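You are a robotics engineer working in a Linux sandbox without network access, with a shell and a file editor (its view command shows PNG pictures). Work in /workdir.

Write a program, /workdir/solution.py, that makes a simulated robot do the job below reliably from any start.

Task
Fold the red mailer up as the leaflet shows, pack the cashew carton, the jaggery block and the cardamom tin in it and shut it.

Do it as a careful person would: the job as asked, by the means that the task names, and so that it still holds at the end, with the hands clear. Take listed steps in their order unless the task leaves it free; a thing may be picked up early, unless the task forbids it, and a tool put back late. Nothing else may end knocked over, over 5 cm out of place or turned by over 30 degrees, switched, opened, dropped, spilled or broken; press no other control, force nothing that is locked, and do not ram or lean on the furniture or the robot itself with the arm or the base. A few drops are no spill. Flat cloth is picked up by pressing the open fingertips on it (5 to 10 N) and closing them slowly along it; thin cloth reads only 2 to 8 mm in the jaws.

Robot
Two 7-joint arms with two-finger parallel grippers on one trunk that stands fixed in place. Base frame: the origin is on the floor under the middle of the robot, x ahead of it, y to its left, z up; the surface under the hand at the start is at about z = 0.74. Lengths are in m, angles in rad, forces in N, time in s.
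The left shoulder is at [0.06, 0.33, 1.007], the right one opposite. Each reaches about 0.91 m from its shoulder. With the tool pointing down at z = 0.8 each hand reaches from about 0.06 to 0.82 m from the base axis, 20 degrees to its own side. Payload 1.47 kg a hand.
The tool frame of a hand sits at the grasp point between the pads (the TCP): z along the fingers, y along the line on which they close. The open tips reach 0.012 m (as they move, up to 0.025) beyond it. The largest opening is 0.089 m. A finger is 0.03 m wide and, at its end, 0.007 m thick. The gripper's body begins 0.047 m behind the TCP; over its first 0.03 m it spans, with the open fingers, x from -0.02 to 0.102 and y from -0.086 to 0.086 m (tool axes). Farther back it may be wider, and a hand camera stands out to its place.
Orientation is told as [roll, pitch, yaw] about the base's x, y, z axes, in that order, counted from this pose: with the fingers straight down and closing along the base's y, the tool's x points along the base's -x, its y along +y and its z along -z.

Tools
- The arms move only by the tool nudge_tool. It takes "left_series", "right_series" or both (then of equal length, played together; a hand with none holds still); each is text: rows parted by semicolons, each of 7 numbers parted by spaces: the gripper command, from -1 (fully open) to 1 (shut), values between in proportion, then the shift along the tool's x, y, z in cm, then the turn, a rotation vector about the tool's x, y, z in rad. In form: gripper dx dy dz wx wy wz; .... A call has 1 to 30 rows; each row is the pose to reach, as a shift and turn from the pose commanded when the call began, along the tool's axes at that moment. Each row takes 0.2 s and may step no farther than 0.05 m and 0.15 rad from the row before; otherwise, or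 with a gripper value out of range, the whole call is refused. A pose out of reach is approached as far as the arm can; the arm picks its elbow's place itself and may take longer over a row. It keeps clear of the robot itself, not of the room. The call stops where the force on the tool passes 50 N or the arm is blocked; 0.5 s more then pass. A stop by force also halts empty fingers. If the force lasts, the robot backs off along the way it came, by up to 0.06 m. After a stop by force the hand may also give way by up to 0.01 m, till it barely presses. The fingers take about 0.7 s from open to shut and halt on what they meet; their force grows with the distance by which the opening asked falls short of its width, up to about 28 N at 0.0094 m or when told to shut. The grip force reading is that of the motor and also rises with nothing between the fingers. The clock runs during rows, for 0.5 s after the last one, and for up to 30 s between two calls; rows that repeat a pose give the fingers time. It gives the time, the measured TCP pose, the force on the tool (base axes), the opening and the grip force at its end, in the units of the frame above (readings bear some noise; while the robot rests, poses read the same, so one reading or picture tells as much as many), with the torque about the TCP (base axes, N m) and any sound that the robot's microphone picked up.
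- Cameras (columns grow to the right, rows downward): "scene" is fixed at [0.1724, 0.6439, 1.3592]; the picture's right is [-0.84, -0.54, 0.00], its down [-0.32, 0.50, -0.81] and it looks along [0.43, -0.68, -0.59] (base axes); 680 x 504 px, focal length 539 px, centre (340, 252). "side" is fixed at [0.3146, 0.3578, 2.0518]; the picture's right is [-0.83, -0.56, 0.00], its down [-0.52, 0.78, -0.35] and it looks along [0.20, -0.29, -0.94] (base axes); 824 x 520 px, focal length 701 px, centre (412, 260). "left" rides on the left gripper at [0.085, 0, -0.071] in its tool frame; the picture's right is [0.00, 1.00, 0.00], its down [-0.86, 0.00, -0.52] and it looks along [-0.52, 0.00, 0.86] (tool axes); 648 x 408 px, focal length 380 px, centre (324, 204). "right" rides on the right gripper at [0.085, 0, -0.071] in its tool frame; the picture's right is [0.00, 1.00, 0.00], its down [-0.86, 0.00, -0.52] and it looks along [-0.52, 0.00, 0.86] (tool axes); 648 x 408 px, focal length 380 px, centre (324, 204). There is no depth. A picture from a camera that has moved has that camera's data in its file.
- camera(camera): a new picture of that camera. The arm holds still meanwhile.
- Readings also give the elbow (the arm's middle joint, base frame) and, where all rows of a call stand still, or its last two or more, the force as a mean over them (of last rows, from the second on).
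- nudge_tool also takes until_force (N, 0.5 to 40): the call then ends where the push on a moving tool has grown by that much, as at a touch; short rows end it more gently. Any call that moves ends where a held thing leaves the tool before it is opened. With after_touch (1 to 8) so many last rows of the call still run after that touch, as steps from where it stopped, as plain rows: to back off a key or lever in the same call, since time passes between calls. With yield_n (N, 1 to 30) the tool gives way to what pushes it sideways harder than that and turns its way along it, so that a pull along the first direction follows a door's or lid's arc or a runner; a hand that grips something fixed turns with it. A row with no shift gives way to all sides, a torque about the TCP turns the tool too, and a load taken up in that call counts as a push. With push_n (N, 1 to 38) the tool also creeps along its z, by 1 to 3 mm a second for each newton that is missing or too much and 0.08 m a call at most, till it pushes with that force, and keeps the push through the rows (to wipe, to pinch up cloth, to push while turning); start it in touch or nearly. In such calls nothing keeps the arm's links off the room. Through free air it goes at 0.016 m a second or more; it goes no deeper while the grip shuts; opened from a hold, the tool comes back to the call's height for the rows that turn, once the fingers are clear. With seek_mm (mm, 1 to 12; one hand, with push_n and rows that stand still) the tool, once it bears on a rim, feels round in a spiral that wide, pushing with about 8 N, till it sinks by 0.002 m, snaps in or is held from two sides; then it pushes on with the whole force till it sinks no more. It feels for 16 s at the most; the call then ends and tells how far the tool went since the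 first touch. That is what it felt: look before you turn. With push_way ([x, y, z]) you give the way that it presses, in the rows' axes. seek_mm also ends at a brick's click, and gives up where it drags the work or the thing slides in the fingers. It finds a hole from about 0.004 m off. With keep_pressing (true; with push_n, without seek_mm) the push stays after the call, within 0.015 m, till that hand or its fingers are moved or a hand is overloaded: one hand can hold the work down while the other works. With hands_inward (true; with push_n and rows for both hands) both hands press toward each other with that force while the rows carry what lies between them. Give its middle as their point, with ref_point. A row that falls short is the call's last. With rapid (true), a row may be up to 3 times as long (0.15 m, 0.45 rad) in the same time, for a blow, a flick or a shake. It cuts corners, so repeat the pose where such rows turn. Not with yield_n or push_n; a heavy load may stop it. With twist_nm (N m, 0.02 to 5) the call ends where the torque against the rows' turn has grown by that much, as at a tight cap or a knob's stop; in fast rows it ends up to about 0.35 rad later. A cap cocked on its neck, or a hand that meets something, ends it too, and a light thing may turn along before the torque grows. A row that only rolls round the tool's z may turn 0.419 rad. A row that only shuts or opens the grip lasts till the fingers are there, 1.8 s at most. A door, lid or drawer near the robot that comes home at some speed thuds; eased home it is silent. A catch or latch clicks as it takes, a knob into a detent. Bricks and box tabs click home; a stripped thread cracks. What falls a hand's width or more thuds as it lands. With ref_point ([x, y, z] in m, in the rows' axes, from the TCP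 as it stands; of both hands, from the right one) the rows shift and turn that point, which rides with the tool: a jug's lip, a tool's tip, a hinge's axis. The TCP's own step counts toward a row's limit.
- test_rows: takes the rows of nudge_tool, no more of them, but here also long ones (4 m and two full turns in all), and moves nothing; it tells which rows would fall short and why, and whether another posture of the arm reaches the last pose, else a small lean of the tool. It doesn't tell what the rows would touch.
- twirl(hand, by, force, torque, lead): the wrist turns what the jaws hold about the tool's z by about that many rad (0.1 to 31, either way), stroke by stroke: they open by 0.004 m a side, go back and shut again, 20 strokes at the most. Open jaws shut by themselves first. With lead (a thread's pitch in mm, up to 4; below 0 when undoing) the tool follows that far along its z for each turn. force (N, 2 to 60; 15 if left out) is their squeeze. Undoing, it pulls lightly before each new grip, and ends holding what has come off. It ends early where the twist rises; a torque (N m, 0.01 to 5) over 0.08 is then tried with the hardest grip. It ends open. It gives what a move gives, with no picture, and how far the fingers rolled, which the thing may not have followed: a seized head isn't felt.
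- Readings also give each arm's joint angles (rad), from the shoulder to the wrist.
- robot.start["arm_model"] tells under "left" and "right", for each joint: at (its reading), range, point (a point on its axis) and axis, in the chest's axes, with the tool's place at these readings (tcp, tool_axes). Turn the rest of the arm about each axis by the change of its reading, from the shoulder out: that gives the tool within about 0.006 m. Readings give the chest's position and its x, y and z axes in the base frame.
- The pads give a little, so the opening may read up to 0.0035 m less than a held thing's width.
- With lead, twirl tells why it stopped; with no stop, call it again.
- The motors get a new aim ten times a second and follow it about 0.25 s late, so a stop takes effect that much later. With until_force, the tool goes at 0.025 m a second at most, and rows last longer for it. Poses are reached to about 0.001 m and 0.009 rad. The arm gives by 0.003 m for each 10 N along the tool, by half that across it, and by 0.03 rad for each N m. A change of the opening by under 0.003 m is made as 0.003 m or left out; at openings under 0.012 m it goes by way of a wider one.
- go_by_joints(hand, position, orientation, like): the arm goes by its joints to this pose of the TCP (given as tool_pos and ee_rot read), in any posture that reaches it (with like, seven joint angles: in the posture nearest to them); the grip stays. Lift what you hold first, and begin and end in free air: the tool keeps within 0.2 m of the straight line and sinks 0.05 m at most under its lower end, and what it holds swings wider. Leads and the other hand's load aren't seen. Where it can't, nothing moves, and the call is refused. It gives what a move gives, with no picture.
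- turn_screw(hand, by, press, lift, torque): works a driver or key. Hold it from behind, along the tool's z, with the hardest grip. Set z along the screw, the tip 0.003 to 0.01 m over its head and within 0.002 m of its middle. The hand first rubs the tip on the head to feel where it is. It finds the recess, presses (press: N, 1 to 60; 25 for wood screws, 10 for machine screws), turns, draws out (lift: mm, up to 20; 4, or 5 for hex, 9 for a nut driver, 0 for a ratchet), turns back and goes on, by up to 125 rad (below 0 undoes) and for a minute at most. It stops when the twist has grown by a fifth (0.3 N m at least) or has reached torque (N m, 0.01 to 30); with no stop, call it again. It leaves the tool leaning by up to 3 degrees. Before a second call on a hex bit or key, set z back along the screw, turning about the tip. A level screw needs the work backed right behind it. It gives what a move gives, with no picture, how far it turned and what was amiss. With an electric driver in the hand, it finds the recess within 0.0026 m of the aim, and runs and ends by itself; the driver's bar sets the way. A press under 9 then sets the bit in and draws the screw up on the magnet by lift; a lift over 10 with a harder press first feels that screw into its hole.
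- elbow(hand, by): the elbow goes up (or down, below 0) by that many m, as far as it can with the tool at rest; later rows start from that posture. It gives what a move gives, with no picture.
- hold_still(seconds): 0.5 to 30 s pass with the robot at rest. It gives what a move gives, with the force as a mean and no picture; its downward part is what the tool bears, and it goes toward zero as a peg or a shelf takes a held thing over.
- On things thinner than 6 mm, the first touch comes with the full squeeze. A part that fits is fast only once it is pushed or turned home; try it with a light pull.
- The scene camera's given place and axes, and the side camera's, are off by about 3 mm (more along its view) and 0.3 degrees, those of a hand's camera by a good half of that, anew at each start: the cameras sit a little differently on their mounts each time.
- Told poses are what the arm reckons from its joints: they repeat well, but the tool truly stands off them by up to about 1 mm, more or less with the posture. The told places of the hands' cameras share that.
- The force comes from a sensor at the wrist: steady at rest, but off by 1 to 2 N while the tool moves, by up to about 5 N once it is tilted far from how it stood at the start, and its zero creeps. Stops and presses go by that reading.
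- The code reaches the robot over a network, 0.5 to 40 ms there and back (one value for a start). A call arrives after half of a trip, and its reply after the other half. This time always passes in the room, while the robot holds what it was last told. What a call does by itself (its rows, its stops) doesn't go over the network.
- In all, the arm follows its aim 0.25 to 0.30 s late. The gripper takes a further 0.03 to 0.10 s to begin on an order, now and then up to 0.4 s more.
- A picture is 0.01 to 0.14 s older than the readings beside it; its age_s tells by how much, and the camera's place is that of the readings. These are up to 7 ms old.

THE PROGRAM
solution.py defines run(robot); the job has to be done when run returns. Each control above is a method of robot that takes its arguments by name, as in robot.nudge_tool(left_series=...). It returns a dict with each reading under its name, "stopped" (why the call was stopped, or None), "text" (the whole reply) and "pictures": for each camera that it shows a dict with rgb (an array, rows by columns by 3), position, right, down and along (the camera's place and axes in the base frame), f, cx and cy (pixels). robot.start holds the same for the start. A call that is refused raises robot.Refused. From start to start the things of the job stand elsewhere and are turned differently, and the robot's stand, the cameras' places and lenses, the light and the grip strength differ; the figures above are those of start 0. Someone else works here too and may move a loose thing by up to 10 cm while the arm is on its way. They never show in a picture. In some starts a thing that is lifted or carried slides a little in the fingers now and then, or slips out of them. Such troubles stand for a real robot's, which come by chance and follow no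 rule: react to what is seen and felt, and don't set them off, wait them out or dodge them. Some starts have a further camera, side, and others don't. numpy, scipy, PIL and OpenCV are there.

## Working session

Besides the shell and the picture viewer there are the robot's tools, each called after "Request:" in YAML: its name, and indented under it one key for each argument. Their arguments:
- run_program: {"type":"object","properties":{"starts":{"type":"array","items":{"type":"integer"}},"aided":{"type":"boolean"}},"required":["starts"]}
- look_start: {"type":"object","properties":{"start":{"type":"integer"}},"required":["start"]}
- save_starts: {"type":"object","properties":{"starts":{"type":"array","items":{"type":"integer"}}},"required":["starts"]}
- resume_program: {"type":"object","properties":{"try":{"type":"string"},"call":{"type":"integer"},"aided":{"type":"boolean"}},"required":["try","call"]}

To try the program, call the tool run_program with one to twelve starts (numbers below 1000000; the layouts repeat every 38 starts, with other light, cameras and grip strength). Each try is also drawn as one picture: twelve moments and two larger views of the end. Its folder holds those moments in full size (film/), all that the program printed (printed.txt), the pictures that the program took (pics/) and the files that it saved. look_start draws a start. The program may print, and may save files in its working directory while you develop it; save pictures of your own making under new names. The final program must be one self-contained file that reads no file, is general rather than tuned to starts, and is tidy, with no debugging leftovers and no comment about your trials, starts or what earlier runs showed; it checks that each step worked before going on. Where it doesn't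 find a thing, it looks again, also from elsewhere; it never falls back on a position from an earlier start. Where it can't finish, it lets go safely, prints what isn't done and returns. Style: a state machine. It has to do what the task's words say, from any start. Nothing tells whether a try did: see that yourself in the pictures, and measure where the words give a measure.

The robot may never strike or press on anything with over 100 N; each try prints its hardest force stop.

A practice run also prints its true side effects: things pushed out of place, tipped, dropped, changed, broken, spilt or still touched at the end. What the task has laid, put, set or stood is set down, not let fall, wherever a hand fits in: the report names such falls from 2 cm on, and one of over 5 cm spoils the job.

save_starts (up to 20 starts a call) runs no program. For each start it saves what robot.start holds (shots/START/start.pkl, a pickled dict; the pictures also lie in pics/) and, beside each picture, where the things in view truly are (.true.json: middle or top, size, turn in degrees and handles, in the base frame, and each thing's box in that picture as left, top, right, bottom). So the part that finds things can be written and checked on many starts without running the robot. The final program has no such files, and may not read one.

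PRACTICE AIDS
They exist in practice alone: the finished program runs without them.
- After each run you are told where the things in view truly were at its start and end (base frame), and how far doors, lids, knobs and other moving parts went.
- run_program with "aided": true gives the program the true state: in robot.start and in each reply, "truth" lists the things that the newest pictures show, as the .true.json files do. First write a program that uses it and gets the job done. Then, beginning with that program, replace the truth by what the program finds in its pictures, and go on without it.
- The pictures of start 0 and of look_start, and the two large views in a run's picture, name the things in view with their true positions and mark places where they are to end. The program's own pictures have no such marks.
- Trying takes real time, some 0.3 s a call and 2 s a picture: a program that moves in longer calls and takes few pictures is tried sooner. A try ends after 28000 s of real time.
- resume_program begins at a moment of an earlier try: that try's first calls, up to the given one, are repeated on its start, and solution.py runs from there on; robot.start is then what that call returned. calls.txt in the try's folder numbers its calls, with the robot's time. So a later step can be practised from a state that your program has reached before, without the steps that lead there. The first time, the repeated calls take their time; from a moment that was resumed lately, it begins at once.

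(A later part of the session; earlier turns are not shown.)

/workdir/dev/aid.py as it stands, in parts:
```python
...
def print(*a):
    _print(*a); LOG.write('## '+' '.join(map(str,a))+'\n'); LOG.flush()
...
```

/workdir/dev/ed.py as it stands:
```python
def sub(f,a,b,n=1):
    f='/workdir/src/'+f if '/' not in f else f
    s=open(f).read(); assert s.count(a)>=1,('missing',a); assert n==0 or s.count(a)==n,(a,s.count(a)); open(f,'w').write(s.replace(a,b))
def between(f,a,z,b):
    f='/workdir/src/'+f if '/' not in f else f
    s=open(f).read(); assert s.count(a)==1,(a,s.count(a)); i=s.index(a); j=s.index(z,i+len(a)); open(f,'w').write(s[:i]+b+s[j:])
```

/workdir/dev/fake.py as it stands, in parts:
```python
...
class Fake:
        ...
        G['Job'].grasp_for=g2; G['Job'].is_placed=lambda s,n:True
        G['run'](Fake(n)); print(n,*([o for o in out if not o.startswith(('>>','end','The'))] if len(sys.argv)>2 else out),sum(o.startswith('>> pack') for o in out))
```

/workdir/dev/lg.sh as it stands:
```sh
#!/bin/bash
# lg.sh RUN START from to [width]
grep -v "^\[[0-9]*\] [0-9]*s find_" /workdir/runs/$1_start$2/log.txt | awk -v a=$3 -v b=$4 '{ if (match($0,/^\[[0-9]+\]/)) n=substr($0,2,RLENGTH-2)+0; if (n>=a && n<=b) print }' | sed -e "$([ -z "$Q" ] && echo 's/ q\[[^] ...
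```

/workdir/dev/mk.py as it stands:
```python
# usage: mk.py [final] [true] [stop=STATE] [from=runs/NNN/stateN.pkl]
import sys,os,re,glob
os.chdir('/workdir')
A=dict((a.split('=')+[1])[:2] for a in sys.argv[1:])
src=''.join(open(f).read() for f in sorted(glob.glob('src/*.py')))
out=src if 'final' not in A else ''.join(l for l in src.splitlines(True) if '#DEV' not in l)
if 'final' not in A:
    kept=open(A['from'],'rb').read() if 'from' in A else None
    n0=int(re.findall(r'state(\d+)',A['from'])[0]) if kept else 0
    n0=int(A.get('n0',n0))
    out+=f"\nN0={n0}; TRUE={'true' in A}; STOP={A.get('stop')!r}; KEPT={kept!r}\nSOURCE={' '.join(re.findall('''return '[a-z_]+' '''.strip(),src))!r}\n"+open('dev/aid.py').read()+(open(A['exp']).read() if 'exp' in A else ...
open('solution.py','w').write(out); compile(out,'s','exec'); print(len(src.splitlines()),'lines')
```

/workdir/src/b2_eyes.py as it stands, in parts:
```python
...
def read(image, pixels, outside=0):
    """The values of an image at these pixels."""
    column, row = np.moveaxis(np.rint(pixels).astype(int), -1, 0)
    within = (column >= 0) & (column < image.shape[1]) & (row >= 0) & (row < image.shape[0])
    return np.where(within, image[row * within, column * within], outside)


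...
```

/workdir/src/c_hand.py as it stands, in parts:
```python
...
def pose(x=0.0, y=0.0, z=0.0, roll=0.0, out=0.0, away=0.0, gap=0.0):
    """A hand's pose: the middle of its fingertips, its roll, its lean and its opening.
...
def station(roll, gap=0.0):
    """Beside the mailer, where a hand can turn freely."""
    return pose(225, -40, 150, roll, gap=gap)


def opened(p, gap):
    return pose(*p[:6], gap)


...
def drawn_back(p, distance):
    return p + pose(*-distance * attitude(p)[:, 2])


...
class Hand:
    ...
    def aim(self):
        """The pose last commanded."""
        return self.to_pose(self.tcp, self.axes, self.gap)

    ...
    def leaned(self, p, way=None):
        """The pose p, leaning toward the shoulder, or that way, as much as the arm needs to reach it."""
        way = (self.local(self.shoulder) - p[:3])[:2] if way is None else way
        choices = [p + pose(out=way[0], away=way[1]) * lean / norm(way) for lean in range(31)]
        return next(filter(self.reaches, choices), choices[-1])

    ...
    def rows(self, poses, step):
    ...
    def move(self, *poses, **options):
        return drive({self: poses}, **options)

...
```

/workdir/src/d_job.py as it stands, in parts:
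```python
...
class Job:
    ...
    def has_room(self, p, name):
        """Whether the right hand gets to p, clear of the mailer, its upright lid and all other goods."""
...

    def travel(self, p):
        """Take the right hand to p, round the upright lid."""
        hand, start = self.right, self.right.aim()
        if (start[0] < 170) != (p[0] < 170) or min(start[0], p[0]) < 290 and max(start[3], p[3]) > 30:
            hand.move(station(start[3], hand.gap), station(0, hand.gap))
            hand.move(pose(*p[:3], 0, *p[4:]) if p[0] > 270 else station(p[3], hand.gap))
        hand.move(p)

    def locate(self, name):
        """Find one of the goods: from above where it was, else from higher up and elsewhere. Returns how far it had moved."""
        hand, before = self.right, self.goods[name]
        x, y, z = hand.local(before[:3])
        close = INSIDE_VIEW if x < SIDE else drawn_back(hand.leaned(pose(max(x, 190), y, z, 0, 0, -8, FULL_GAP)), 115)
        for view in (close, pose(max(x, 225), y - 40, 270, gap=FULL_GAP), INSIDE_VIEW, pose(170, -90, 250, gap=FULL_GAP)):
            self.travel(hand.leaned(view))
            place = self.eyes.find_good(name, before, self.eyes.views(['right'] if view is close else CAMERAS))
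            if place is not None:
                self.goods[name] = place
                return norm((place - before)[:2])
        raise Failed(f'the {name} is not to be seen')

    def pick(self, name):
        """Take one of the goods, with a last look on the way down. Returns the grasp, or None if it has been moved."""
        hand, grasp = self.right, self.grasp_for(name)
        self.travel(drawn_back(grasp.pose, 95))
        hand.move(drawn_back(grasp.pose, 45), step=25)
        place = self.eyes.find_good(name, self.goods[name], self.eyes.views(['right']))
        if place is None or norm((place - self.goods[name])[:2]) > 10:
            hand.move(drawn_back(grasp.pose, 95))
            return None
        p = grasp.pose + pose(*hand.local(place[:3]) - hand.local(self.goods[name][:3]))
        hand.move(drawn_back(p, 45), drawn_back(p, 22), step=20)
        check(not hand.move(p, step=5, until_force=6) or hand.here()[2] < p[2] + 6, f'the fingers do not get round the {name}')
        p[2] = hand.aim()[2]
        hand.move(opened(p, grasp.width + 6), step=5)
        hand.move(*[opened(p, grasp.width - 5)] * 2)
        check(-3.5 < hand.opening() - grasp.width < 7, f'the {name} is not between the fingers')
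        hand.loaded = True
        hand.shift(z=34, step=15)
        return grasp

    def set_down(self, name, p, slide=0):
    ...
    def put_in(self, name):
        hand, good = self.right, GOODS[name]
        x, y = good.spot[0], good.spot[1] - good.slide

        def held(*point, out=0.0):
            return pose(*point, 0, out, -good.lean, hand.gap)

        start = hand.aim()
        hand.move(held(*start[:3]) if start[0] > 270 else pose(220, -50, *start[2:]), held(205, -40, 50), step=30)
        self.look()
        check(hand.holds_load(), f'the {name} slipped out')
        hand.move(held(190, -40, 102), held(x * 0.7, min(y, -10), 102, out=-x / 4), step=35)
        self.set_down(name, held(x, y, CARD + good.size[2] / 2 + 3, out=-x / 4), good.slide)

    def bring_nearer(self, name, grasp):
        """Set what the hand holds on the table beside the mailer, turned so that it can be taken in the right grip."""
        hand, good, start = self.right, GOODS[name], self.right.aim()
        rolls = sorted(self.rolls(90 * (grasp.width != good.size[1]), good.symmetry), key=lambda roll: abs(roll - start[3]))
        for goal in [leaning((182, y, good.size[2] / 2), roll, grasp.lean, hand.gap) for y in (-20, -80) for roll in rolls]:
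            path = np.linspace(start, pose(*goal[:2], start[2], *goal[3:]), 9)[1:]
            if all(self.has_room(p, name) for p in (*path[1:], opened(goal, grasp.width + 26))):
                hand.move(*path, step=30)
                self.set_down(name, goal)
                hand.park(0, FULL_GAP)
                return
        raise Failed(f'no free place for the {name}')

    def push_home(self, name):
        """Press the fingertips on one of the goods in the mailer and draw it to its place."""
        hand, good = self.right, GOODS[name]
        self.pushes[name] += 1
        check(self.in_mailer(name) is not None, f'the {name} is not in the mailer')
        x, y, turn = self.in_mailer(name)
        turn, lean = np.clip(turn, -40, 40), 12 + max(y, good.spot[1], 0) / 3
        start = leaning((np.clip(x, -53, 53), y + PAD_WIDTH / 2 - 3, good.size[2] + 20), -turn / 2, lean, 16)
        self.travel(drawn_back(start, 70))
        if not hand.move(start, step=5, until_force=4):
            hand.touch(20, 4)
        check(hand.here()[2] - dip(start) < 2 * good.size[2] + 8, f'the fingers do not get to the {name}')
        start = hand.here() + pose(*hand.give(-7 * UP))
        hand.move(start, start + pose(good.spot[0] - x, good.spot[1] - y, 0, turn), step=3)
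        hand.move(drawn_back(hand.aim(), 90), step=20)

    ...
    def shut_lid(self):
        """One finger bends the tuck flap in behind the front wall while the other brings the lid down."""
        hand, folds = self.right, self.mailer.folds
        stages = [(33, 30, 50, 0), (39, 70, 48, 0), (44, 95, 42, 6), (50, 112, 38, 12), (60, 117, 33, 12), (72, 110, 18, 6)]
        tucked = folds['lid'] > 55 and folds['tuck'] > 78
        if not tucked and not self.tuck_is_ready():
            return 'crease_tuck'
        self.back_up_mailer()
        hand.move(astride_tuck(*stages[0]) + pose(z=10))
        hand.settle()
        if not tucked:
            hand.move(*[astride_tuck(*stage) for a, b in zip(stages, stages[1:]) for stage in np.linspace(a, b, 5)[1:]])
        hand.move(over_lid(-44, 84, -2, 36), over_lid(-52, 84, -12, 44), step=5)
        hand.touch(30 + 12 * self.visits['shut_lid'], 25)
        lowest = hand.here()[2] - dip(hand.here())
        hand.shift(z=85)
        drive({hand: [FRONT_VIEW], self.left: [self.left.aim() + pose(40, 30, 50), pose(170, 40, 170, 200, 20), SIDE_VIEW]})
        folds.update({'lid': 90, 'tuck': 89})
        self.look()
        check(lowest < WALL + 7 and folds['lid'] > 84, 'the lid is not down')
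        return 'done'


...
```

```bash
cd /workdir && python3 - <<'E'
import sys
sys.path.insert(0,'dev')
from ed import *
between('d_job.py',"    def travel(self, p):","    def locate(",'''    def travel(self, p, name):
        """Take the right hand to p, on its errand for one of the goods, by the least crowded of a few ways."""
        def crowding(way):
            return sum(not self.has_room(row, name) for row in hand.rows(way, 15))

        hand, start = self.right, self.right.aim()
        beside = [station(roll, hand.gap) + pose(40) for roll in (start[3], p[3])]
        ways = [[p], [pose(*start[:3], *p[3:]), p], [pose(*p[:3], *start[3:]), p], [*beside, p]]
        hand.move(*min(ways, key=crowding), step=35)

''')
sub('d_job.py',"self.travel(hand.leaned(view))","self.travel(hand.leaned(view), name)")
sub('d_job.py',"self.travel(drawn_back(grasp.pose, 95))","self.travel(drawn_back(grasp.pose, 95), name)")
sub('d_job.py',"self.travel(drawn_back(start, 70))","self.travel(drawn_back(start, 70), name)")
sub('d_job.py',"""        start = hand.aim()
        hand.move(held(*start[:3]) if start[0] > 270 else pose(220, -50, *start[2:]), held(205, -40, 50), step=30)
""","""        self.travel(held(205, -40, 52), name)
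""")
between('d_job.py',"            path = np.linspace(start, pose(*goal[:2]","                self.set_down(name, goal)","""            if self.has_room(opened(goal, grasp.width + 26), name):
                self.travel(pose(*goal[:2], start[2], *goal[3:]), name)
""")
s=open('dev/fake.py').read()
s=s.replace("        G['run'](Fake(n))","""        tv=G['Job'].travel
        def t2(s,p,n):
            mv=s.right.move
            def m2(*w,**k):
                c=sum(not s.has_room(r,n) for r in s.right.rows(w,15))
                if c or len(w)>1: out.append(f'[w{len(w)}c{c}]')
                return mv(*w,**k)
            s.right.move=m2; tv(s,p,n); del s.right.move
        G['Job'].travel=t2
        G['run'](Fake(n))""")
open('dev/fake.py','w').write(s)
E
python3 dev/mk.py && python3 dev/fake.py $(seq 0 37) 2>&1 | grep -E "\[w|rror" | cut -c1-220; python3 dev/vis.py 053_start9 454
```

```text
1516 lines
0 -110 -80 cas(369,23)r120l13 jag(326,-62)r23l22 [w3c0] car(411,107)r-3l12 -80 0
1 -280 -220 cas(329,85)r109l13 jag(303,-6)r12l22 [w3c0] car(355,177)r1l12 -220 0
2 -140 -200 cas(342,203)r298l13 [w3c0] jag(382,288)r21l22 [w3c0] car(303,116)r-5l12 -200 0
3 -210 -200 cas(391,107)r155l13 jag(307,62)r58l22 [w3c0] car(476,151)r2l12 -200 0
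4 -270 -240 cas(328,160)r291l13 [w3c0] jag(358,250)r14l22 [w3c0] car(298,69)r3l12 -240 0
5 -110 -80 cas(443,44)r140l13 [w3c0] jag(513,109)r43l22 car(374,-21)r2l12 -80 0
6 -110 -130 cas(383,139)r18l13 [w3c0] jag(290,163)r11l22 [w3c0] car(474,115)r0l12 -130 0
7 -120 -80 cas(336,-1)r117l13 [w3c0] jag(375,85)r20l22 car(297,-88)r-6l12 -80 0
8 -230 -170 cas(369,39)r132l13 jag(309,-34)r35l22 [w3c0] car(429,113)r-6l12 -170 0
9 -180 -130 cas(311,73)r100l13 jag(299,-21)r3l22 [w3c0] car(323,168)r-8l12 -130 0
10 -120 -100 cas(326,31)r76l13 jag(354,-59)r69l22 [w3c0] car(298,122)r-2l12 -100 0
11 -220 -200 cas(338,4)r73l13 jag(371,-85)r66l22 [w3c0] car(305,94)r-5l12 -200 0
12 -170 -120 cas(338,40)r116l13 [w3c0] jag(375,127)r19l22 car(300,-48)r-7l12 -120 0
13 -180 -130 cas(295,88)r84l13 [w2c1] jag(309,-6)r77l22 [w3c0] car(280,182)r6l12 -130 0
14 -110 -80 cas(428,68)r85l13 jag(440,-26)r78l22 [w3c0] car(415,162)r-8l12 -80 0
15 -120 -100 cas(295,149)r50l13 [w3c0] jag(230,218)r43l22 [w1c4] [w2c1] [w3c0] car(360,80)r2l12 -100 0
16 -170 -240 cas(388,146)r20l13 [w3c0] jag(479,119)r13l22 [w3c0] car(298,174)r2l12 -240 0
17 -140 -80 cas(312,76)r101l13 jag(298,-18)r4l22 [w3c0] car(327,171)r-7l12 -80 0
19 -110 -80 cas(302,210)r271l13 [w2c0] [w3c0] jag(305,116)r-6l22 [w3c0] car(299,306)r163l-20 [w3c0] car(182,-20)r0l12 -80 0
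20 -160 -150 cas(286,166)r83l13 [w1c1] [w2c0] [w3c0] jag(302,73)r166l22 [w3c1] [w3c0] car(270,261)r140l-16 [w3c0] car(182,-20)r0l12 -150 0
22 -180 -130 cas(333,83)r109l13 jag(307,-8)r12l22 [w3c0] car(358,174)r1l12 -130 0
23 -110 -80 cas(409,60)r95l13 [w3c0] jag(413,155)r-2l22 car(406,-35)r2l12 -80 0
24 -210 -150 cas(349,61)r119l13 [w3c0] jag(390,146)r22l22 car(307,-24)r-4l12 -150 0
25 -110 -80 cas(378,96)r64l13 [w3c0] jag(332,179)r57l22 car(424,12)r1l12 -80 0
27 -110 -80 cas(392,16)r69l13 jag(431,-71)r62l22 [w3c0] car(353,103)r6l12 -80 0
28 -130 -160 cas(368,35)r58l13 [w3c0] jag(314,113)r51l22 car(422,-42)r-5l12 -160 0
29 -110 -80 cas(395,57)r14l13 jag(488,39)r7l22 [w3c0] car(301,75)r-4l12 -80 0
31 -110 -80 cas(321,75)r77l13 [w3c0] jag(295,166)r70l22 [w2c1] [w2c0] car(347,-17)r-1l12 -80 0
32 -150 -220 cas(388,77)r35l13 jag(469,27)r28l22 [w3c0] car(308,127)r2l12 -220 0
34 -170 -150 cas(382,75)r16l13 [w3c0] jag(289,95)r9l22 car(475,54)r-2l12 -150 0
35 -120 -80 cas(395,75)r1l13 [w3c0] jag(300,72)r-6l22 car(490,77)r-2l12 -80 0
36 -160 -130 cas(385,77)r155l13 [w3c0] jag(469,123)r58l22 car(301,33)r2l12 -130 0
37 -130 -90 cas(340,34)r115l13 [w3c0] jag(376,122)r18l22 car(305,-53)r-8l12 -90 0
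053/9 454 shut_lid e[-0.1 -0.3  0.1] s250 4s L86/91
```

View /tmp/v.png

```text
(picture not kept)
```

```bash
cd /workdir && python3 - <<'E'
import sys
sys.path.insert(0,'dev')
from ed import *
sub('d_job.py',"folds['lid'] > 84, 'the lid is not down'","folds['lid'] > 79, 'the lid is not down'")
E
python3 dev/mk.py
```

```text
1516 lines
```

Request:
run_program:
  starts: [19,20,15,2,1,30]
  aided: true

```text
start 19: the program ran to its end; ended at 759 s after 403 calls; force stops 0; side effects: none; picture: runs/054_start19/film.png
truly, at the start (base frame, m): red mailer middle [0.563, 0.185, 0.741], turned -89.0 degrees; cashew carton middle [0.741, -0.207, 0.758], turned -87.0 degrees; red mailer inside top [0.567, 0.185, 0.743], turned -89.0 degrees; jaggery block middle [0.647, -0.216, 0.758], turned -80.0 degrees; cardamom tin middle [0.836, -0.197, 0.758], turned -84.0 degrees; red mailer left outer wall middle [0.56, 0.313, 0.741], turned to -0.0 degrees (shut 90.0, open 0.0); red mailer back wall middle [0.656, 0.188, 0.741], turned to -0.0 degrees (shut 90.0, open 0.0); red mailer left back ear middle [0.651, 0.304, 0.741], turned to 0.0 degrees (shut 90.0, open 0.0); red mailer left wall top middle [0.559, 0.35, 0.741], turned to 0.0 degrees (shut 90.0, open 0.0); red mailer front wall middle [0.47, 0.183, 0.741], turned to 0.0 degrees (shut 90.0, open 0.0); red mailer left front ear middle [0.468, 0.299, 0.741], turned to -0.0 degrees (shut 90.0, open 0.0); red mailer left inner wall middle [0.558, 0.387, 0.741], turned to 0.0 degrees (shut 90.0, open 0.0); red mailer left lid wing middle [0.745, 0.297, 0.741], turned to 0.0 degrees (shut 90.0, open 0.0); red mailer right outer wall middle [0.566, 0.058, 0.741], turned to -0.0 degrees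 (shut 90.0, open 0.0); red mailer lid middle [0.747, 0.19, 0.741], turned to -0.0 degrees (shut 90.0, open 0.0); red mailer right back ear middle [0.657, 0.071, 0.741], turned to 0.0 degrees (shut 90.0, open 0.0)
truly, at the end (base frame, m): red mailer middle [0.553, 0.083, 0.741], turned -86.0 degrees; red mailer left wall top middle [0.547, 0.173, 0.81], turned to 83.6 degrees (shut 90.0, open 0.0); red mailer left lid wing middle [0.549, 0.165, 0.782], turned to 89.1 degrees (shut 90.0, open 0.0); red mailer left outer wall middle [0.547, 0.176, 0.776], turned to 89.6 degrees (shut 90.0, open 0.0); red mailer left inner wall middle [0.547, 0.169, 0.777], turned to 95.7 degrees (shut 90.0, open 0.0); red mailer right wall top middle [0.56, -0.007, 0.81], turned to 82.0 degrees (shut 90.0, open 0.0); red mailer lid middle [0.554, 0.083, 0.807], turned to 91.2 degrees (shut 90.0, open 0.0); red mailer right front ear middle [0.527, -0.009, 0.775], turned to 89.5 degrees (shut 90.0, open 0.0); red mailer right lid wing middle [0.56, 0.001, 0.782], turned to 89.1 degrees (shut 90.0, open 0.0); red mailer right inner wall middle [0.559, -0.003, 0.777], turned to 97.3 degrees (shut 90.0, open 0.0); red mailer tuck flap middle [0.497, 0.079, 0.774], turned to 88.5 degrees (shut 90.0, open 0.0); red mailer right outer wall middle [0.56, -0.01, 0.776], turned to 89.6 degrees (shut 90.0, open 0.0); red mailer front wall middle [0.494, 0.079, 0.775], turned to 89.2 degrees (shut 90.0, open 0.0); red mailer back wall middle [0.612, 0.087, 0.776], turned to 91.1 degrees (shut 90.0, open 0.0); goods board middle [0.741, -0.207, 0.744], turned -84.0 degrees
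truly, parts that move: red mailer left outer wall turns from 90 (shut) to 0 (open) degrees: -0 at the start, -0 to 90.4 on the way, 89.6 at the end; red mailer back wall turns from 90 (shut) to 0 (open) degrees: -0 at the start, -0 to 91.1 on the way, 91.1 at the end; red mailer left back ear turns from 90 (shut) to 0 (open) degrees: 0 at the start, 0 to 149.1 on the way, 89.5 at the end; red mailer left wall top turns from 90 (shut) to 0 (open) degrees: 0 at the start, -2.7 to 84.1 on the way, 83.6 at the end; red mailer front wall turns from 90 (shut) to 0 (open) degrees: 0 at the start, 0 to 137.6 on the way, 89.2 at the end; red mailer left front ear turns from 90 (shut) to 0 (open) degrees: -0 at the start, -5.6 to 152.6 on the way, 89.5 at the end; red mailer left inner wall turns from 90 (shut) to 0 (open) degrees: 0 at the start, 0 to 140.6 on the way, 95.7 at the end; red mailer left lid wing turns from 90 (shut) to 0 (open) degrees: 0 at the start, -0.2 to 97.3 on the way, 89.1 at the end
The mailer is folded, packed and shut.
end F=89 B=91 lfe=90 lO=90 lT=84 lI=96 rfe=90 rO=90 rT=82 lbe=90 rI=97 L=91 rbe=90 rW=89 lW=89 K=88

start 20: the program ran to its end; ended at 781 s after 415 calls; force stops 0; side effects: none; picture: runs/054_start20/film.png
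truly, at the start (base frame, m): red mailer middle [0.564, 0.195, 0.741], turned -111.0 degrees; cashew carton middle [0.696, -0.124, 0.758], turned -79.0 degrees; red mailer inside top [0.568, 0.193, 0.743], turned -111.0 degrees; jaggery block middle [0.604, -0.146, 0.758], turned -72.0 degrees; cardamom tin middle [0.789, -0.101, 0.758], turned -76.0 degrees; red mailer front wall middle [0.477, 0.228, 0.741], turned to 0.0 degrees (shut 90.0, open 0.0); red mailer left front ear middle [0.52, 0.336, 0.741], turned to -0.0 degrees (shut 90.0, open 0.0); folded red t-shirt middle [0.612, -0.569, 0.771], turned -89.0 degrees; folded teal t-shirt middle [0.615, -0.564, 0.75], turned -91.0 degrees; red mailer left outer wall middle [0.609, 0.314, 0.741], turned to -0.0 degrees (shut 90.0, open 0.0); red mailer left wall top middle [0.623, 0.349, 0.741], turned to 0.0 degrees (shut 90.0, open 0.0); red mailer right front ear middle [0.437, 0.119, 0.741], turned to -0.0 degrees (shut 90.0, open 0.0); red mailer left inner wall middle [0.636, 0.383, 0.741], turned to 0.0 degrees (shut 90.0, open 0.0); red mailer right outer wall middle [0.519, 0.075, 0.741], turned to -0.0 degrees (shut 90.0, open 0.0); red mailer back wall middle [0.651, 0.161, 0.741], turned to -0.0 degrees (shut 90.0, open 0.0); red mailer left back ear middle [0.691, 0.271, 0.741], turned to 0.0 degrees (shut 90.0, open 0.0)
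truly, at the end (base frame, m): red mailer middle [0.548, 0.148, 0.741], turned -88.0 degrees; red mailer left wall top middle [0.545, 0.238, 0.81], turned to 83.8 degrees (shut 90.0, open 0.0); red mailer left lid wing middle [0.546, 0.23, 0.782], turned to 89.1 degrees (shut 90.0, open 0.0); red mailer left outer wall middle [0.544, 0.241, 0.776], turned to 89.6 degrees (shut 90.0, open 0.0); red mailer left inner wall middle [0.545, 0.234, 0.777], turned to 95.5 degrees (shut 90.0, open 0.0); red mailer right wall top middle [0.551, 0.058, 0.81], turned to 85.9 degrees (shut 90.0, open 0.0); red mailer lid middle [0.548, 0.148, 0.807], turned to 91.2 degrees (shut 90.0, open 0.0); red mailer right lid wing middle [0.552, 0.066, 0.782], turned to 89.1 degrees (shut 90.0, open 0.0); red mailer right front ear middle [0.518, 0.057, 0.775], turned to 89.5 degrees (shut 90.0, open 0.0); red mailer right inner wall middle [0.551, 0.061, 0.777], turned to 93.5 degrees (shut 90.0, open 0.0); red mailer right outer wall middle [0.551, 0.054, 0.776], turned to 89.6 degrees (shut 90.0, open 0.0); red mailer back wall middle [0.606, 0.15, 0.776], turned to 91.1 degrees (shut 90.0, open 0.0); red mailer tuck flap middle [0.491, 0.146, 0.774], turned to 88.4 degrees (shut 90.0, open 0.0); red mailer front wall middle [0.488, 0.146, 0.775], turned to 89.2 degrees (shut 90.0, open 0.0); goods board middle [0.696, -0.124, 0.744], turned -76.0 degrees; blue napkin middle [0.792, 0.619, 0.754], its own corners [[0.814, 0.65, 0.741], [0.867, 0.598, 0.742], [0.84, 0.567, 0.749], [0.7, 0.702, 0.741]], 33% lying open
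truly, parts that move: red mailer front wall turns from 90 (shut) to 0 (open) degrees: 0 at the start, 0 to 138.2 on the way, 89.2 at the end; red mailer left front ear turns from 90 (shut) to 0 (open) degrees: -0 at the start, -6.9 to 152.7 on the way, 89.5 at the end; red mailer left outer wall turns from 90 (shut) to 0 (open) degrees: -0 at the start, -0 to 90.4 on the way, 89.6 at the end; red mailer left wall top turns from 90 (shut) to 0 (open) degrees: 0 at the start, -2.6 to 84.6 on the way, 83.8 at the end; red mailer right front ear turns from 90 (shut) to 0 (open) degrees: -0 at the start, -6.9 to 153 on the way, 89.5 at the end; red mailer left inner wall turns from 90 (shut) to 0 (open) degrees: 0 at the start, 0 to 140 on the way, 95.5 at the end; red mailer right outer wall turns from 90 (shut) to 0 (open) degrees: -0 at the start, -0 to 90.4 on the way, 89.6 at the end; red mailer back wall turns from 90 (shut) to 0 (open) degrees: -0 at the start, -0 to 91.1 on the way, 91.1 at the end
The mailer is folded, packed and shut.
end F=89 B=91 lfe=90 lO=90 rfe=90 rbe=90 rO=90 rT=86 rI=94 lT=84 lI=96 rW=89 L=91 lbe=90 lW=89 K=88

start 15: the program ran to its end; ended at 756 s after 392 calls; force stops 0; side effects: none; picture: runs/054_start15/film.png
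truly, at the start (base frame, m): red mailer middle [0.525, 0.183, 0.741], turned -116.0 degrees; cashew carton middle [0.679, -0.184, 0.758], turned 134.0 degrees; red mailer inside top [0.529, 0.181, 0.743], turned -116.0 degrees; jaggery block middle [0.743, -0.114, 0.758], turned 141.0 degrees; cardamom tin middle [0.615, -0.254, 0.758], turned 137.0 degrees; red mailer front wall middle [0.442, 0.223, 0.741], turned to 0.0 degrees (shut 90.0, open 0.0); red mailer left front ear middle [0.493, 0.328, 0.741], turned to -0.0 degrees (shut 90.0, open 0.0); red mailer left outer wall middle [0.581, 0.298, 0.741], turned to -0.0 degrees (shut 90.0, open 0.0); red mailer right front ear middle [0.392, 0.118, 0.741], turned to -0.0 degrees (shut 90.0, open 0.0); red mailer back wall middle [0.609, 0.143, 0.741], turned to -0.0 degrees (shut 90.0, open 0.0); red mailer right outer wall middle [0.47, 0.068, 0.741], turned to -0.0 degrees (shut 90.0, open 0.0); red mailer left wall top middle [0.597, 0.332, 0.741], turned to 0.0 degrees (shut 90.0, open 0.0); red mailer left back ear middle [0.658, 0.248, 0.741], turned to 0.0 degrees (shut 90.0, open 0.0); red mailer right wall top middle [0.454, 0.035, 0.741], turned to 0.0 degrees (shut 90.0, open 0.0); red mailer right back ear middle [0.557, 0.039, 0.741], turned to 0.0 degrees (shut 90.0, open 0.0); goods board middle [0.679, -0.184, 0.744], turned 137.0 degrees
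truly, at the end (base frame, m): red mailer middle [0.549, 0.101, 0.741], turned -85.0 degrees; red mailer left wall top middle [0.541, 0.191, 0.81], turned to 87.4 degrees (shut 90.0, open 0.0); red mailer left lid wing middle [0.543, 0.183, 0.782], turned to 89.1 degrees (shut 90.0, open 0.0); red mailer left outer wall middle [0.541, 0.194, 0.776], turned to 89.6 degrees (shut 90.0, open 0.0); red mailer left inner wall middle [0.542, 0.187, 0.776], turned to 92.0 degrees (shut 90.0, open 0.0); red mailer right wall top middle [0.556, 0.011, 0.81], turned to 87.4 degrees (shut 90.0, open 0.0); red mailer lid middle [0.549, 0.101, 0.807], turned to 91.2 degrees (shut 90.0, open 0.0); red mailer right front ear middle [0.523, 0.008, 0.775], turned to 89.5 degrees (shut 90.0, open 0.0); red mailer right lid wing middle [0.557, 0.019, 0.782], turned to 89.1 degrees (shut 90.0, open 0.0); red mailer right inner wall middle [0.556, 0.015, 0.776], turned to 92.0 degrees (shut 90.0, open 0.0); red mailer right outer wall middle [0.557, 0.008, 0.776], turned to 89.6 degrees (shut 90.0, open 0.0); red mailer tuck flap middle [0.492, 0.096, 0.774], turned to 88.4 degrees (shut 90.0, open 0.0); red mailer front wall middle [0.489, 0.096, 0.775], turned to 89.2 degrees (shut 90.0, open 0.0); red mailer back wall middle [0.607, 0.106, 0.776], turned to 91.1 degrees (shut 90.0, open 0.0); goods board middle [0.679, -0.184, 0.744], turned 137.0 degrees
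truly, parts that move: red mailer front wall turns from 90 (shut) to 0 (open) degrees: 0 at the start, 0 to 137 on the way, 89.2 at the end; red mailer left front ear turns from 90 (shut) to 0 (open) degrees: -0 at the start, -4.6 to 152.6 on the way, 89.5 at the end; red mailer left outer wall turns from 90 (shut) to 0 (open) degrees: -0 at the start, -0 to 90.5 on the way, 89.6 at the end; red mailer right front ear turns from 90 (shut) to 0 (open) degrees: -0 at the start, -4.6 to 153 on the way, 89.5 at the end; red mailer back wall turns from 90 (shut) to 0 (open) degrees: -0 at the start, -0 to 91.1 on the way, 91.1 at the end; red mailer right outer wall turns from 90 (shut) to 0 (open) degrees: -0 at the start, -0.3 to 90.5 on the way, 89.6 at the end; red mailer left wall top turns from 90 (shut) to 0 (open) degrees: 0 at the start, -3 to 87.6 on the way, 87.4 at the end; red mailer left back ear turns from 90 (shut) to 0 (open) degrees: 0 at the start, -6.4 to 146.8 on the way, 89.5 at the end
The mailer is folded, packed and shut.
end F=89 B=91 lfe=90 lO=90 rfe=90 rbe=90 rO=90 rT=87 rI=92 rW=89 lbe=90 lT=87 L=91 lI=92 lW=89 K=88

start 2: the program ran to its end; ended at 752 s after 387 calls; force stops 0; side effects: none; picture: runs/054_start2/film.png
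truly, at the start (base frame, m): red mailer middle [0.579, 0.258, 0.741], turned -121.0 degrees; cashew carton middle [0.736, -0.127, 0.758], turned 66.0 degrees; red mailer inside top [0.583, 0.256, 0.743], turned -121.0 degrees; jaggery block middle [0.824, -0.161, 0.758], turned 73.0 degrees; cardamom tin middle [0.647, -0.094, 0.758], turned 69.0 degrees; folded red t-shirt middle [0.662, -0.519, 0.771], turned -89.0 degrees; folded teal t-shirt middle [0.665, -0.515, 0.75], turned -91.0 degrees; red mailer right front ear middle [0.441, 0.206, 0.741], turned to -0.0 degrees (shut 90.0, open 0.0); red mailer front wall middle [0.5, 0.306, 0.741], turned to 0.0 degrees (shut 90.0, open 0.0); red mailer right outer wall middle [0.513, 0.149, 0.741], turned to -0.0 degrees (shut 90.0, open 0.0); red mailer right wall top middle [0.494, 0.117, 0.741], turned to 0.0 degrees (shut 90.0, open 0.0); red mailer right inner wall middle [0.475, 0.086, 0.741], turned to 0.0 degrees (shut 90.0, open 0.0); red mailer left front ear middle [0.561, 0.405, 0.741], turned to -0.0 degrees (shut 90.0, open 0.0); red mailer right back ear middle [0.598, 0.111, 0.741], turned to 0.0 degrees (shut 90.0, open 0.0); red mailer back wall middle [0.659, 0.21, 0.741], turned to -0.0 degrees (shut 90.0, open 0.0); red mailer left outer wall middle [0.645, 0.367, 0.741], turned to -0.0 degrees (shut 90.0, open 0.0)
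truly, at the end (base frame, m): red mailer middle [0.555, 0.2, 0.741], turned -86.0 degrees; red mailer left wall top middle [0.55, 0.29, 0.81], turned to 81.6 degrees (shut 90.0, open 0.0); red mailer left lid wing middle [0.551, 0.282, 0.782], turned to 89.1 degrees (shut 90.0, open 0.0); red mailer left outer wall middle [0.55, 0.293, 0.776], turned to 89.7 degrees (shut 90.0, open 0.0); red mailer left inner wall middle [0.55, 0.286, 0.777], turned to 97.7 degrees (shut 90.0, open 0.0); red mailer right wall top middle [0.561, 0.11, 0.81], turned to 86.2 degrees (shut 90.0, open 0.0); red mailer lid middle [0.556, 0.2, 0.807], turned to 91.2 degrees (shut 90.0, open 0.0); red mailer right front ear middle [0.528, 0.108, 0.775], turned to 89.5 degrees (shut 90.0, open 0.0); red mailer right lid wing middle [0.562, 0.118, 0.782], turned to 89.1 degrees (shut 90.0, open 0.0); red mailer right inner wall middle [0.561, 0.114, 0.776], turned to 93.2 degrees (shut 90.0, open 0.0); red mailer right outer wall middle [0.561, 0.107, 0.776], turned to 89.6 degrees (shut 90.0, open 0.0); red mailer tuck flap middle [0.499, 0.196, 0.774], turned to 88.4 degrees (shut 90.0, open 0.0); red mailer front wall middle [0.496, 0.196, 0.775], turned to 89.2 degrees (shut 90.0, open 0.0); red mailer back wall middle [0.614, 0.204, 0.776], turned to 91.1 degrees (shut 90.0, open 0.0); goods board middle [0.736, -0.127, 0.744], turned 69.0 degrees
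truly, parts that move: red mailer right front ear turns from 90 (shut) to 0 (open) degrees: -0 at the start, -6.7 to 153 on the way, 89.5 at the end; red mailer front wall turns from 90 (shut) to 0 (open) degrees: 0 at the start, 0 to 138.2 on the way, 89.2 at the end; red mailer right outer wall turns from 90 (shut) to 0 (open) degrees: -0 at the start, -0.1 to 90.4 on the way, 89.6 at the end; red mailer right wall top turns from 90 (shut) to 0 (open) degrees: 0 at the start, -2.6 to 90.4 on the way, 86.2 at the end; red mailer right inner wall turns from 90 (shut) to 0 (open) degrees: 0 at the start, 0 to 140.8 on the way, 93.2 at the end; red mailer left front ear turns from 90 (shut) to 0 (open) degrees: -0 at the start, -6.7 to 151 on the way, 89.5 at the end; red mailer right back ear turns from 90 (shut) to 0 (open) degrees: 0 at the start, -6 to 148.5 on the way, 89.5 at the end; red mailer back wall turns from 90 (shut) to 0 (open) degrees: -0 at the start, -0 to 91.1 on the way, 91.1 at the end
The mailer is folded, packed and shut.
end F=89 B=91 lfe=90 lO=90 rfe=90 rbe=90 rO=90 rT=86 rI=93 rW=89 lT=82 L=91 lbe=90 lI=98 lW=89 K=88

start 1: the program ran to its end; ended at 783 s after 404 calls; force stops 0; side effects: none; picture: runs/054_start1/film.png
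truly, at the start (base frame, m): red mailer middle [0.549, 0.246, 0.741], turned -88.0 degrees; cashew carton middle [0.618, -0.102, 0.758], turned -105.0 degrees; red mailer inside top [0.553, 0.246, 0.743], turned -88.0 degrees; jaggery block middle [0.525, -0.083, 0.758], turned -98.0 degrees; cardamom tin middle [0.711, -0.122, 0.758], turned -102.0 degrees; goods board middle [0.618, -0.102, 0.744], turned -102.0 degrees; red mailer right inner wall middle [0.556, 0.044, 0.741], turned to 0.0 degrees (shut 90.0, open 0.0); red mailer front wall middle [0.456, 0.242, 0.741], turned to 0.0 degrees (shut 90.0, open 0.0); red mailer right wall top middle [0.555, 0.081, 0.741], turned to 0.0 degrees (shut 90.0, open 0.0); red mailer right front ear middle [0.461, 0.126, 0.741], turned to -0.0 degrees (shut 90.0, open 0.0); red mailer right outer wall middle [0.553, 0.118, 0.741], turned to -0.0 degrees (shut 90.0, open 0.0); red mailer left front ear middle [0.453, 0.359, 0.741], turned to -0.0 degrees (shut 90.0, open 0.0); red mailer left outer wall middle [0.544, 0.373, 0.741], turned to -0.0 degrees (shut 90.0, open 0.0); red mailer back wall middle [0.642, 0.249, 0.741], turned to -0.0 degrees (shut 90.0, open 0.0); red mailer right back ear middle [0.645, 0.133, 0.741], turned to 0.0 degrees (shut 90.0, open 0.0); red mailer left wall top middle [0.543, 0.41, 0.741], turned to 0.0 degrees (shut 90.0, open 0.0)
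truly, at the end (base frame, m): red mailer left wall top middle [0.555, 0.314, 0.81], turned to 86.9 degrees (shut 90.0, open 0.0); red mailer left lid wing middle [0.557, 0.307, 0.782], turned to 89.1 degrees (shut 90.0, open 0.0); red mailer left outer wall middle [0.555, 0.318, 0.776], turned to 89.6 degrees (shut 90.0, open 0.0); red mailer left inner wall middle [0.555, 0.311, 0.776], turned to 92.5 degrees (shut 90.0, open 0.0); red mailer right wall top middle [0.568, 0.135, 0.81], turned to 81.6 degrees (shut 90.0, open 0.0); red mailer lid middle [0.562, 0.224, 0.807], turned to 91.2 degrees (shut 90.0, open 0.0); red mailer right front ear middle [0.535, 0.132, 0.775], turned to 89.5 degrees (shut 90.0, open 0.0); red mailer right lid wing middle [0.568, 0.142, 0.782], turned to 89.1 degrees (shut 90.0, open 0.0); red mailer right inner wall middle [0.568, 0.138, 0.777], turned to 97.7 degrees (shut 90.0, open 0.0); red mailer tuck flap middle [0.505, 0.22, 0.774], turned to 88.4 degrees (shut 90.0, open 0.0); red mailer front wall middle [0.502, 0.22, 0.775], turned to 89.2 degrees (shut 90.0, open 0.0); red mailer right outer wall middle [0.568, 0.131, 0.776], turned to 89.7 degrees (shut 90.0, open 0.0); red mailer back wall middle [0.62, 0.229, 0.776], turned to 91.1 degrees (shut 90.0, open 0.0); goods board middle [0.618, -0.102, 0.744], turned -102.0 degrees; blue napkin middle [0.793, 0.669, 0.754], its own corners [[0.814, 0.699, 0.741], [0.868, 0.647, 0.742], [0.84, 0.617, 0.749], [0.701, 0.751, 0.741]], 33% lying open
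truly, parts that move: red mailer right inner wall turns from 90 (shut) to 0 (open) degrees: 0 at the start, 0 to 140 on the way, 97.7 at the end; red mailer front wall turns from 90 (shut) to 0 (open) degrees: 0 at the start, 0 to 136.5 on the way, 89.2 at the end; red mailer right wall top turns from 90 (shut) to 0 (open) degrees: 0 at the start, -2.6 to 85 on the way, 81.6 at the end; red mailer right front ear turns from 90 (shut) to 0 (open) degrees: -0 at the start, -3.8 to 153.4 on the way, 89.5 at the end; red mailer right outer wall turns from 90 (shut) to 0 (open) degrees: -0 at the start, -0.6 to 90.5 on the way, 89.7 at the end; red mailer left front ear turns from 90 (shut) to 0 (open) degrees: -0 at the start, -3.8 to 152.5 on the way, 89.5 at the end; red mailer left outer wall turns from 90 (shut) to 0 (open) degrees: -0 at the start, -0 to 90.4 on the way, 89.6 at the end; red mailer back wall turns from 90 (shut) to 0 (open) degrees: -0 at the start, -0 to 91.1 on the way, 91.1 at the end
The mailer is folded, packed and shut.
end F=89 B=91 lfe=90 lO=90 lT=87 rfe=90 rbe=90 rO=90 rT=82 rI=98 rW=89 L=91 lbe=90 lI=92 lW=89 K=88

start 30: the program ran to its end; ended at 798 s after 408 calls; force stops 0; side effects: none; picture: runs/054_start30/film.png
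truly, at the start (base frame, m): red mailer middle [0.429, 0.22, 0.741], turned -97.0 degrees; cashew carton middle [0.483, -0.176, 0.758], turned -148.0 degrees; red mailer inside top [0.433, 0.219, 0.743], turned -97.0 degrees; jaggery block middle [0.429, -0.098, 0.758], turned -141.0 degrees; cardamom tin middle [0.537, -0.254, 0.758], turned -145.0 degrees; goods board middle [0.483, -0.176, 0.744], turned -145.0 degrees; red mailer front wall middle [0.337, 0.231, 0.741], turned to 0.0 degrees (shut 90.0, open 0.0); red mailer left outer wall middle [0.445, 0.346, 0.741], turned to -0.0 degrees (shut 90.0, open 0.0); red mailer left front ear middle [0.353, 0.347, 0.741], turned to -0.0 degrees (shut 90.0, open 0.0); red mailer back wall middle [0.521, 0.208, 0.741], turned to -0.0 degrees (shut 90.0, open 0.0); red mailer right front ear middle [0.323, 0.116, 0.741], turned to -0.0 degrees (shut 90.0, open 0.0); red mailer right outer wall middle [0.413, 0.093, 0.741], turned to -0.0 degrees (shut 90.0, open 0.0); red mailer left wall top middle [0.45, 0.383, 0.741], turned to 0.0 degrees (shut 90.0, open 0.0); red mailer left back ear middle [0.535, 0.323, 0.741], turned to 0.0 degrees (shut 90.0, open 0.0); red mailer right back ear middle [0.505, 0.093, 0.741], turned to 0.0 degrees (shut 90.0, open 0.0); red mailer right wall top middle [0.408, 0.056, 0.741], turned to 0.0 degrees (shut 90.0, open 0.0)
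truly, at the end (base frame, m): red mailer middle [0.545, 0.209, 0.741], turned -86.0 degrees; red mailer left wall top middle [0.538, 0.298, 0.81], turned to 79.8 degrees (shut 90.0, open 0.0); red mailer left lid wing middle [0.54, 0.291, 0.782], turned to 89.1 degrees (shut 90.0, open 0.0); red mailer left outer wall middle [0.538, 0.302, 0.776], turned to 89.7 degrees (shut 90.0, open 0.0); red mailer left inner wall middle [0.539, 0.295, 0.777], turned to 99.5 degrees (shut 90.0, open 0.0); red mailer left front ear middle [0.505, 0.296, 0.775], turned to 89.5 degrees (shut 90.0, open 0.0); red mailer right wall top middle [0.552, 0.119, 0.81], turned to 86.5 degrees (shut 90.0, open 0.0); red mailer lid middle [0.545, 0.209, 0.807], turned to 91.2 degrees (shut 90.0, open 0.0); red mailer right front ear middle [0.519, 0.116, 0.775], turned to 89.5 degrees (shut 90.0, open 0.0); red mailer right lid wing middle [0.552, 0.126, 0.782], turned to 89.1 degrees (shut 90.0, open 0.0); red mailer right inner wall middle [0.552, 0.122, 0.776], turned to 92.9 degrees (shut 90.0, open 0.0); red mailer right outer wall middle [0.552, 0.115, 0.776], turned to 89.6 degrees (shut 90.0, open 0.0); red mailer back wall middle [0.603, 0.213, 0.776], turned to 91.1 degrees (shut 90.0, open 0.0); red mailer tuck flap middle [0.489, 0.204, 0.774], turned to 88.4 degrees (shut 90.0, open 0.0); red mailer front wall middle [0.486, 0.204, 0.775], turned to 89.2 degrees (shut 90.0, open 0.0); blue napkin middle [0.642, 0.569, 0.754], its own corners [[0.664, 0.6, 0.741], [0.717, 0.548, 0.742], [0.69, 0.517, 0.749], [0.55, 0.652, 0.741]], 33% lying open
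truly, parts that move: red mailer front wall turns from 90 (shut) to 0 (open) degrees: 0 at the start, 0 to 137.3 on the way, 89.2 at the end; red mailer left outer wall turns from 90 (shut) to 0 (open) degrees: -0 at the start, -0 to 90.5 on the way, 89.7 at the end; red mailer left front ear turns from 90 (shut) to 0 (open) degrees: -0 at the start, -5 to 151.1 on the way, 89.5 at the end; red mailer back wall turns from 90 (shut) to 0 (open) degrees: -0 at the start, -0 to 91.1 on the way, 91.1 at the end; red mailer right front ear turns from 90 (shut) to 0 (open) degrees: -0 at the start, -5 to 152.9 on the way, 89.5 at the end; red mailer right outer wall turns from 90 (shut) to 0 (open) degrees: -0 at the start, -0.4 to 90.5 on the way, 89.6 at the end; red mailer left wall top turns from 90 (shut) to 0 (open) degrees: 0 at the start, -2.8 to 80.4 on the way, 79.8 at the end; red mailer left back ear turns from 90 (shut) to 0 (open) degrees: 0 at the start, -7.3 to 149.2 on the way, 89.5 at the end
The mailer is folded, packed and shut.
end F=89 B=91 lfe=90 lbe=90 lO=90 rfe=90 rbe=90 rO=90 rT=86 rI=93 rW=89 L=91 lT=80 lI=100 lW=89 K=88
```

```bash
cd /workdir; cat > dev/tabs.py <<'E'
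import sys,re,glob
for f in sorted(sum((glob.glob(f'/workdir/runs/{a}*/log.txt') for a in sys.argv[1:]),[])):
    t=open(f).read(); o=f.split('/')[-2]
    for h in 'rl':
        L=re.findall(rf'press_tabs<\S+ {h}\[.*',t); o+=f' {h}:{len(L)}'+str([i+1 for i,l in enumerate(L) if 'click' in l])
        k=t.find(L[-1]) if L else len(t)
        o+=' '+','.join(f'{a[:9]}{b}' for a,b in re.findall(rf'(?m)^(?:\[\d+\] \d+s )?(\w+).* {h}T=(\d+)',t[k:]))
    print(o)
E
python3 dev/tabs.py 053 054; dev/lg.sh 054 30 0 999 160 | grep -E "press_tabs|roll_wall" | tail -14; for s in 19 20 15 2 1 30; do for g in cas jag car; do grep -o "$g\[[^]]*\][-0-9]*" runs/054_start$s/log.txt | tail -1 | tr '\n' ' '; done; grep -c push_home runs/054_start$s/log.txt; done
```

```text
053_start0 r:19[19] press_tab90,release88 l:2[2] press_tab80
053_start19 r:13[13] press_tab81,roll_wall88 l:3[3] press_tab82
053_start2 r:9[9] press_tab94,release91 l:9[9] press_tab90
053_start9 r:23[23] press_tab81,roll_wall88,release85 l:2[2] press_tab80,roll_wall85
054_start1 r:13[13] press_tab85,release82 l:2[2] press_tab81,roll_wall87
054_start15 r:14[14] press_tab92,release89 l:3[3] press_tab86
054_start19 r:3[3] press_tab80,roll_wall85,release82 l:3[3] press_tab81,roll_wall84
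054_start2 r:4[4] press_tab90,release88 l:2[2] press_tab80
054_start20 r:13[13] press_tab82,roll_wall90,release86 l:3[3] roll_wall85
054_start30 r:26[26] press_tab91,release88 l:2[2] press_tab80
[211] 466s press_tabs<roll_wall r[89.8 13.4 14.6][0 2 -19] F[2.2 1.8 37.1] w12.8 m[2 -3 -1] rI=108
[212] 468s press_tabs<roll_wall r[91. 13.4 12.4][0 1 -19] F[2.1 2.7 36.4] w10.4 !!heard: click, click m[2 -3 -1] rT=91 rI=89
[213] 470s roll_wall<close_right_wall r[90.3 13.3 18.4][0 0 -20] F[-0. -0.3 -1.] w13.2 m[2 -3 -1]
[214] 472s roll_wall<close_right_wall r[90.5 -6.6 102.6][0 0 -20] F[0.2 -0.1 -1.] w36.0 m[2 -3 -1]
[251] 540s roll_wall<close_left_wall l[79.6 14.9 63.2][0 0 -20] F[-0.2 -0.2 1.9] w70.0 lfe=90 lO=90 lT=11 lI=101
[252] 542s roll_wall<close_left_wall l[78.9 14.9 19.9][0 0 -20] F[-3. -0.9 3.8] w39.2 lI=140
[253] 544s roll_wall<close_left_wall l[78.6 14.6 18.1][0 0 -20] F[-1.7 -2.1 12.7] w32.0 lT=19 lI=137
[254] 546s roll_wall<close_left_wall l[82.4 15. 17.5][0 -1 -20] F[-4.2 -0.9 9.7] w24.0 lT=32 lI=132
[255] 547s roll_wall<close_left_wall l[88.3 15.1 17.2][0 0 -20] F[-5.4 -0.3 5.7] w12.4 lT=51 lI=125
[256] 548s roll_wall<close_left_wall l[89.9 15.2 16.4][0 0 -20] F[-2.7 -1.5 7.] w9.2 lT=58 lI=122
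[257] 550s press_tabs<roll_wall l[89.8 15.1 14.7][0 0 -20] F[-2. -0.9 24.9] w9.6 lT=70 lI=111
[258] 551s press_tabs<roll_wall l[89.4 14.9 13.4][0 0 -19] F[-2.8 -0.6 25.7] w9.6 !!heard: click, click lT=80 lI=100
[259] 552s roll_wall<close_left_wall l[90.5 15.1 17.9][0 0 -20] F[-1.2 -0.7 0.1] w13.2
[260] 554s roll_wall<close_left_wall l[90.9 -5.1 102.5][0 0 -20] F[-0. 0.2 0.1] w36.4 m[1 0 0]
cas[-33 7 13]2 jag[38 32 13]0 car[37 -19 13]-5 0
cas[-34 3 13]1 jag[36 30 13]-2 car[38 -23 13]6 0
cas[-34 3 13]2 jag[35 31 13]-1 car[37 -20 14]36 0
cas[-36 7 13]2 jag[34 31 13]-2 car[35 -21 13]-18 0
cas[-35 7 13]3 jag[35 29 14]-2 car[37 -21 13]-13 0
cas[-33 2 13]3 jag[35 29 13]-1 car[35 -23 13]29 0
```

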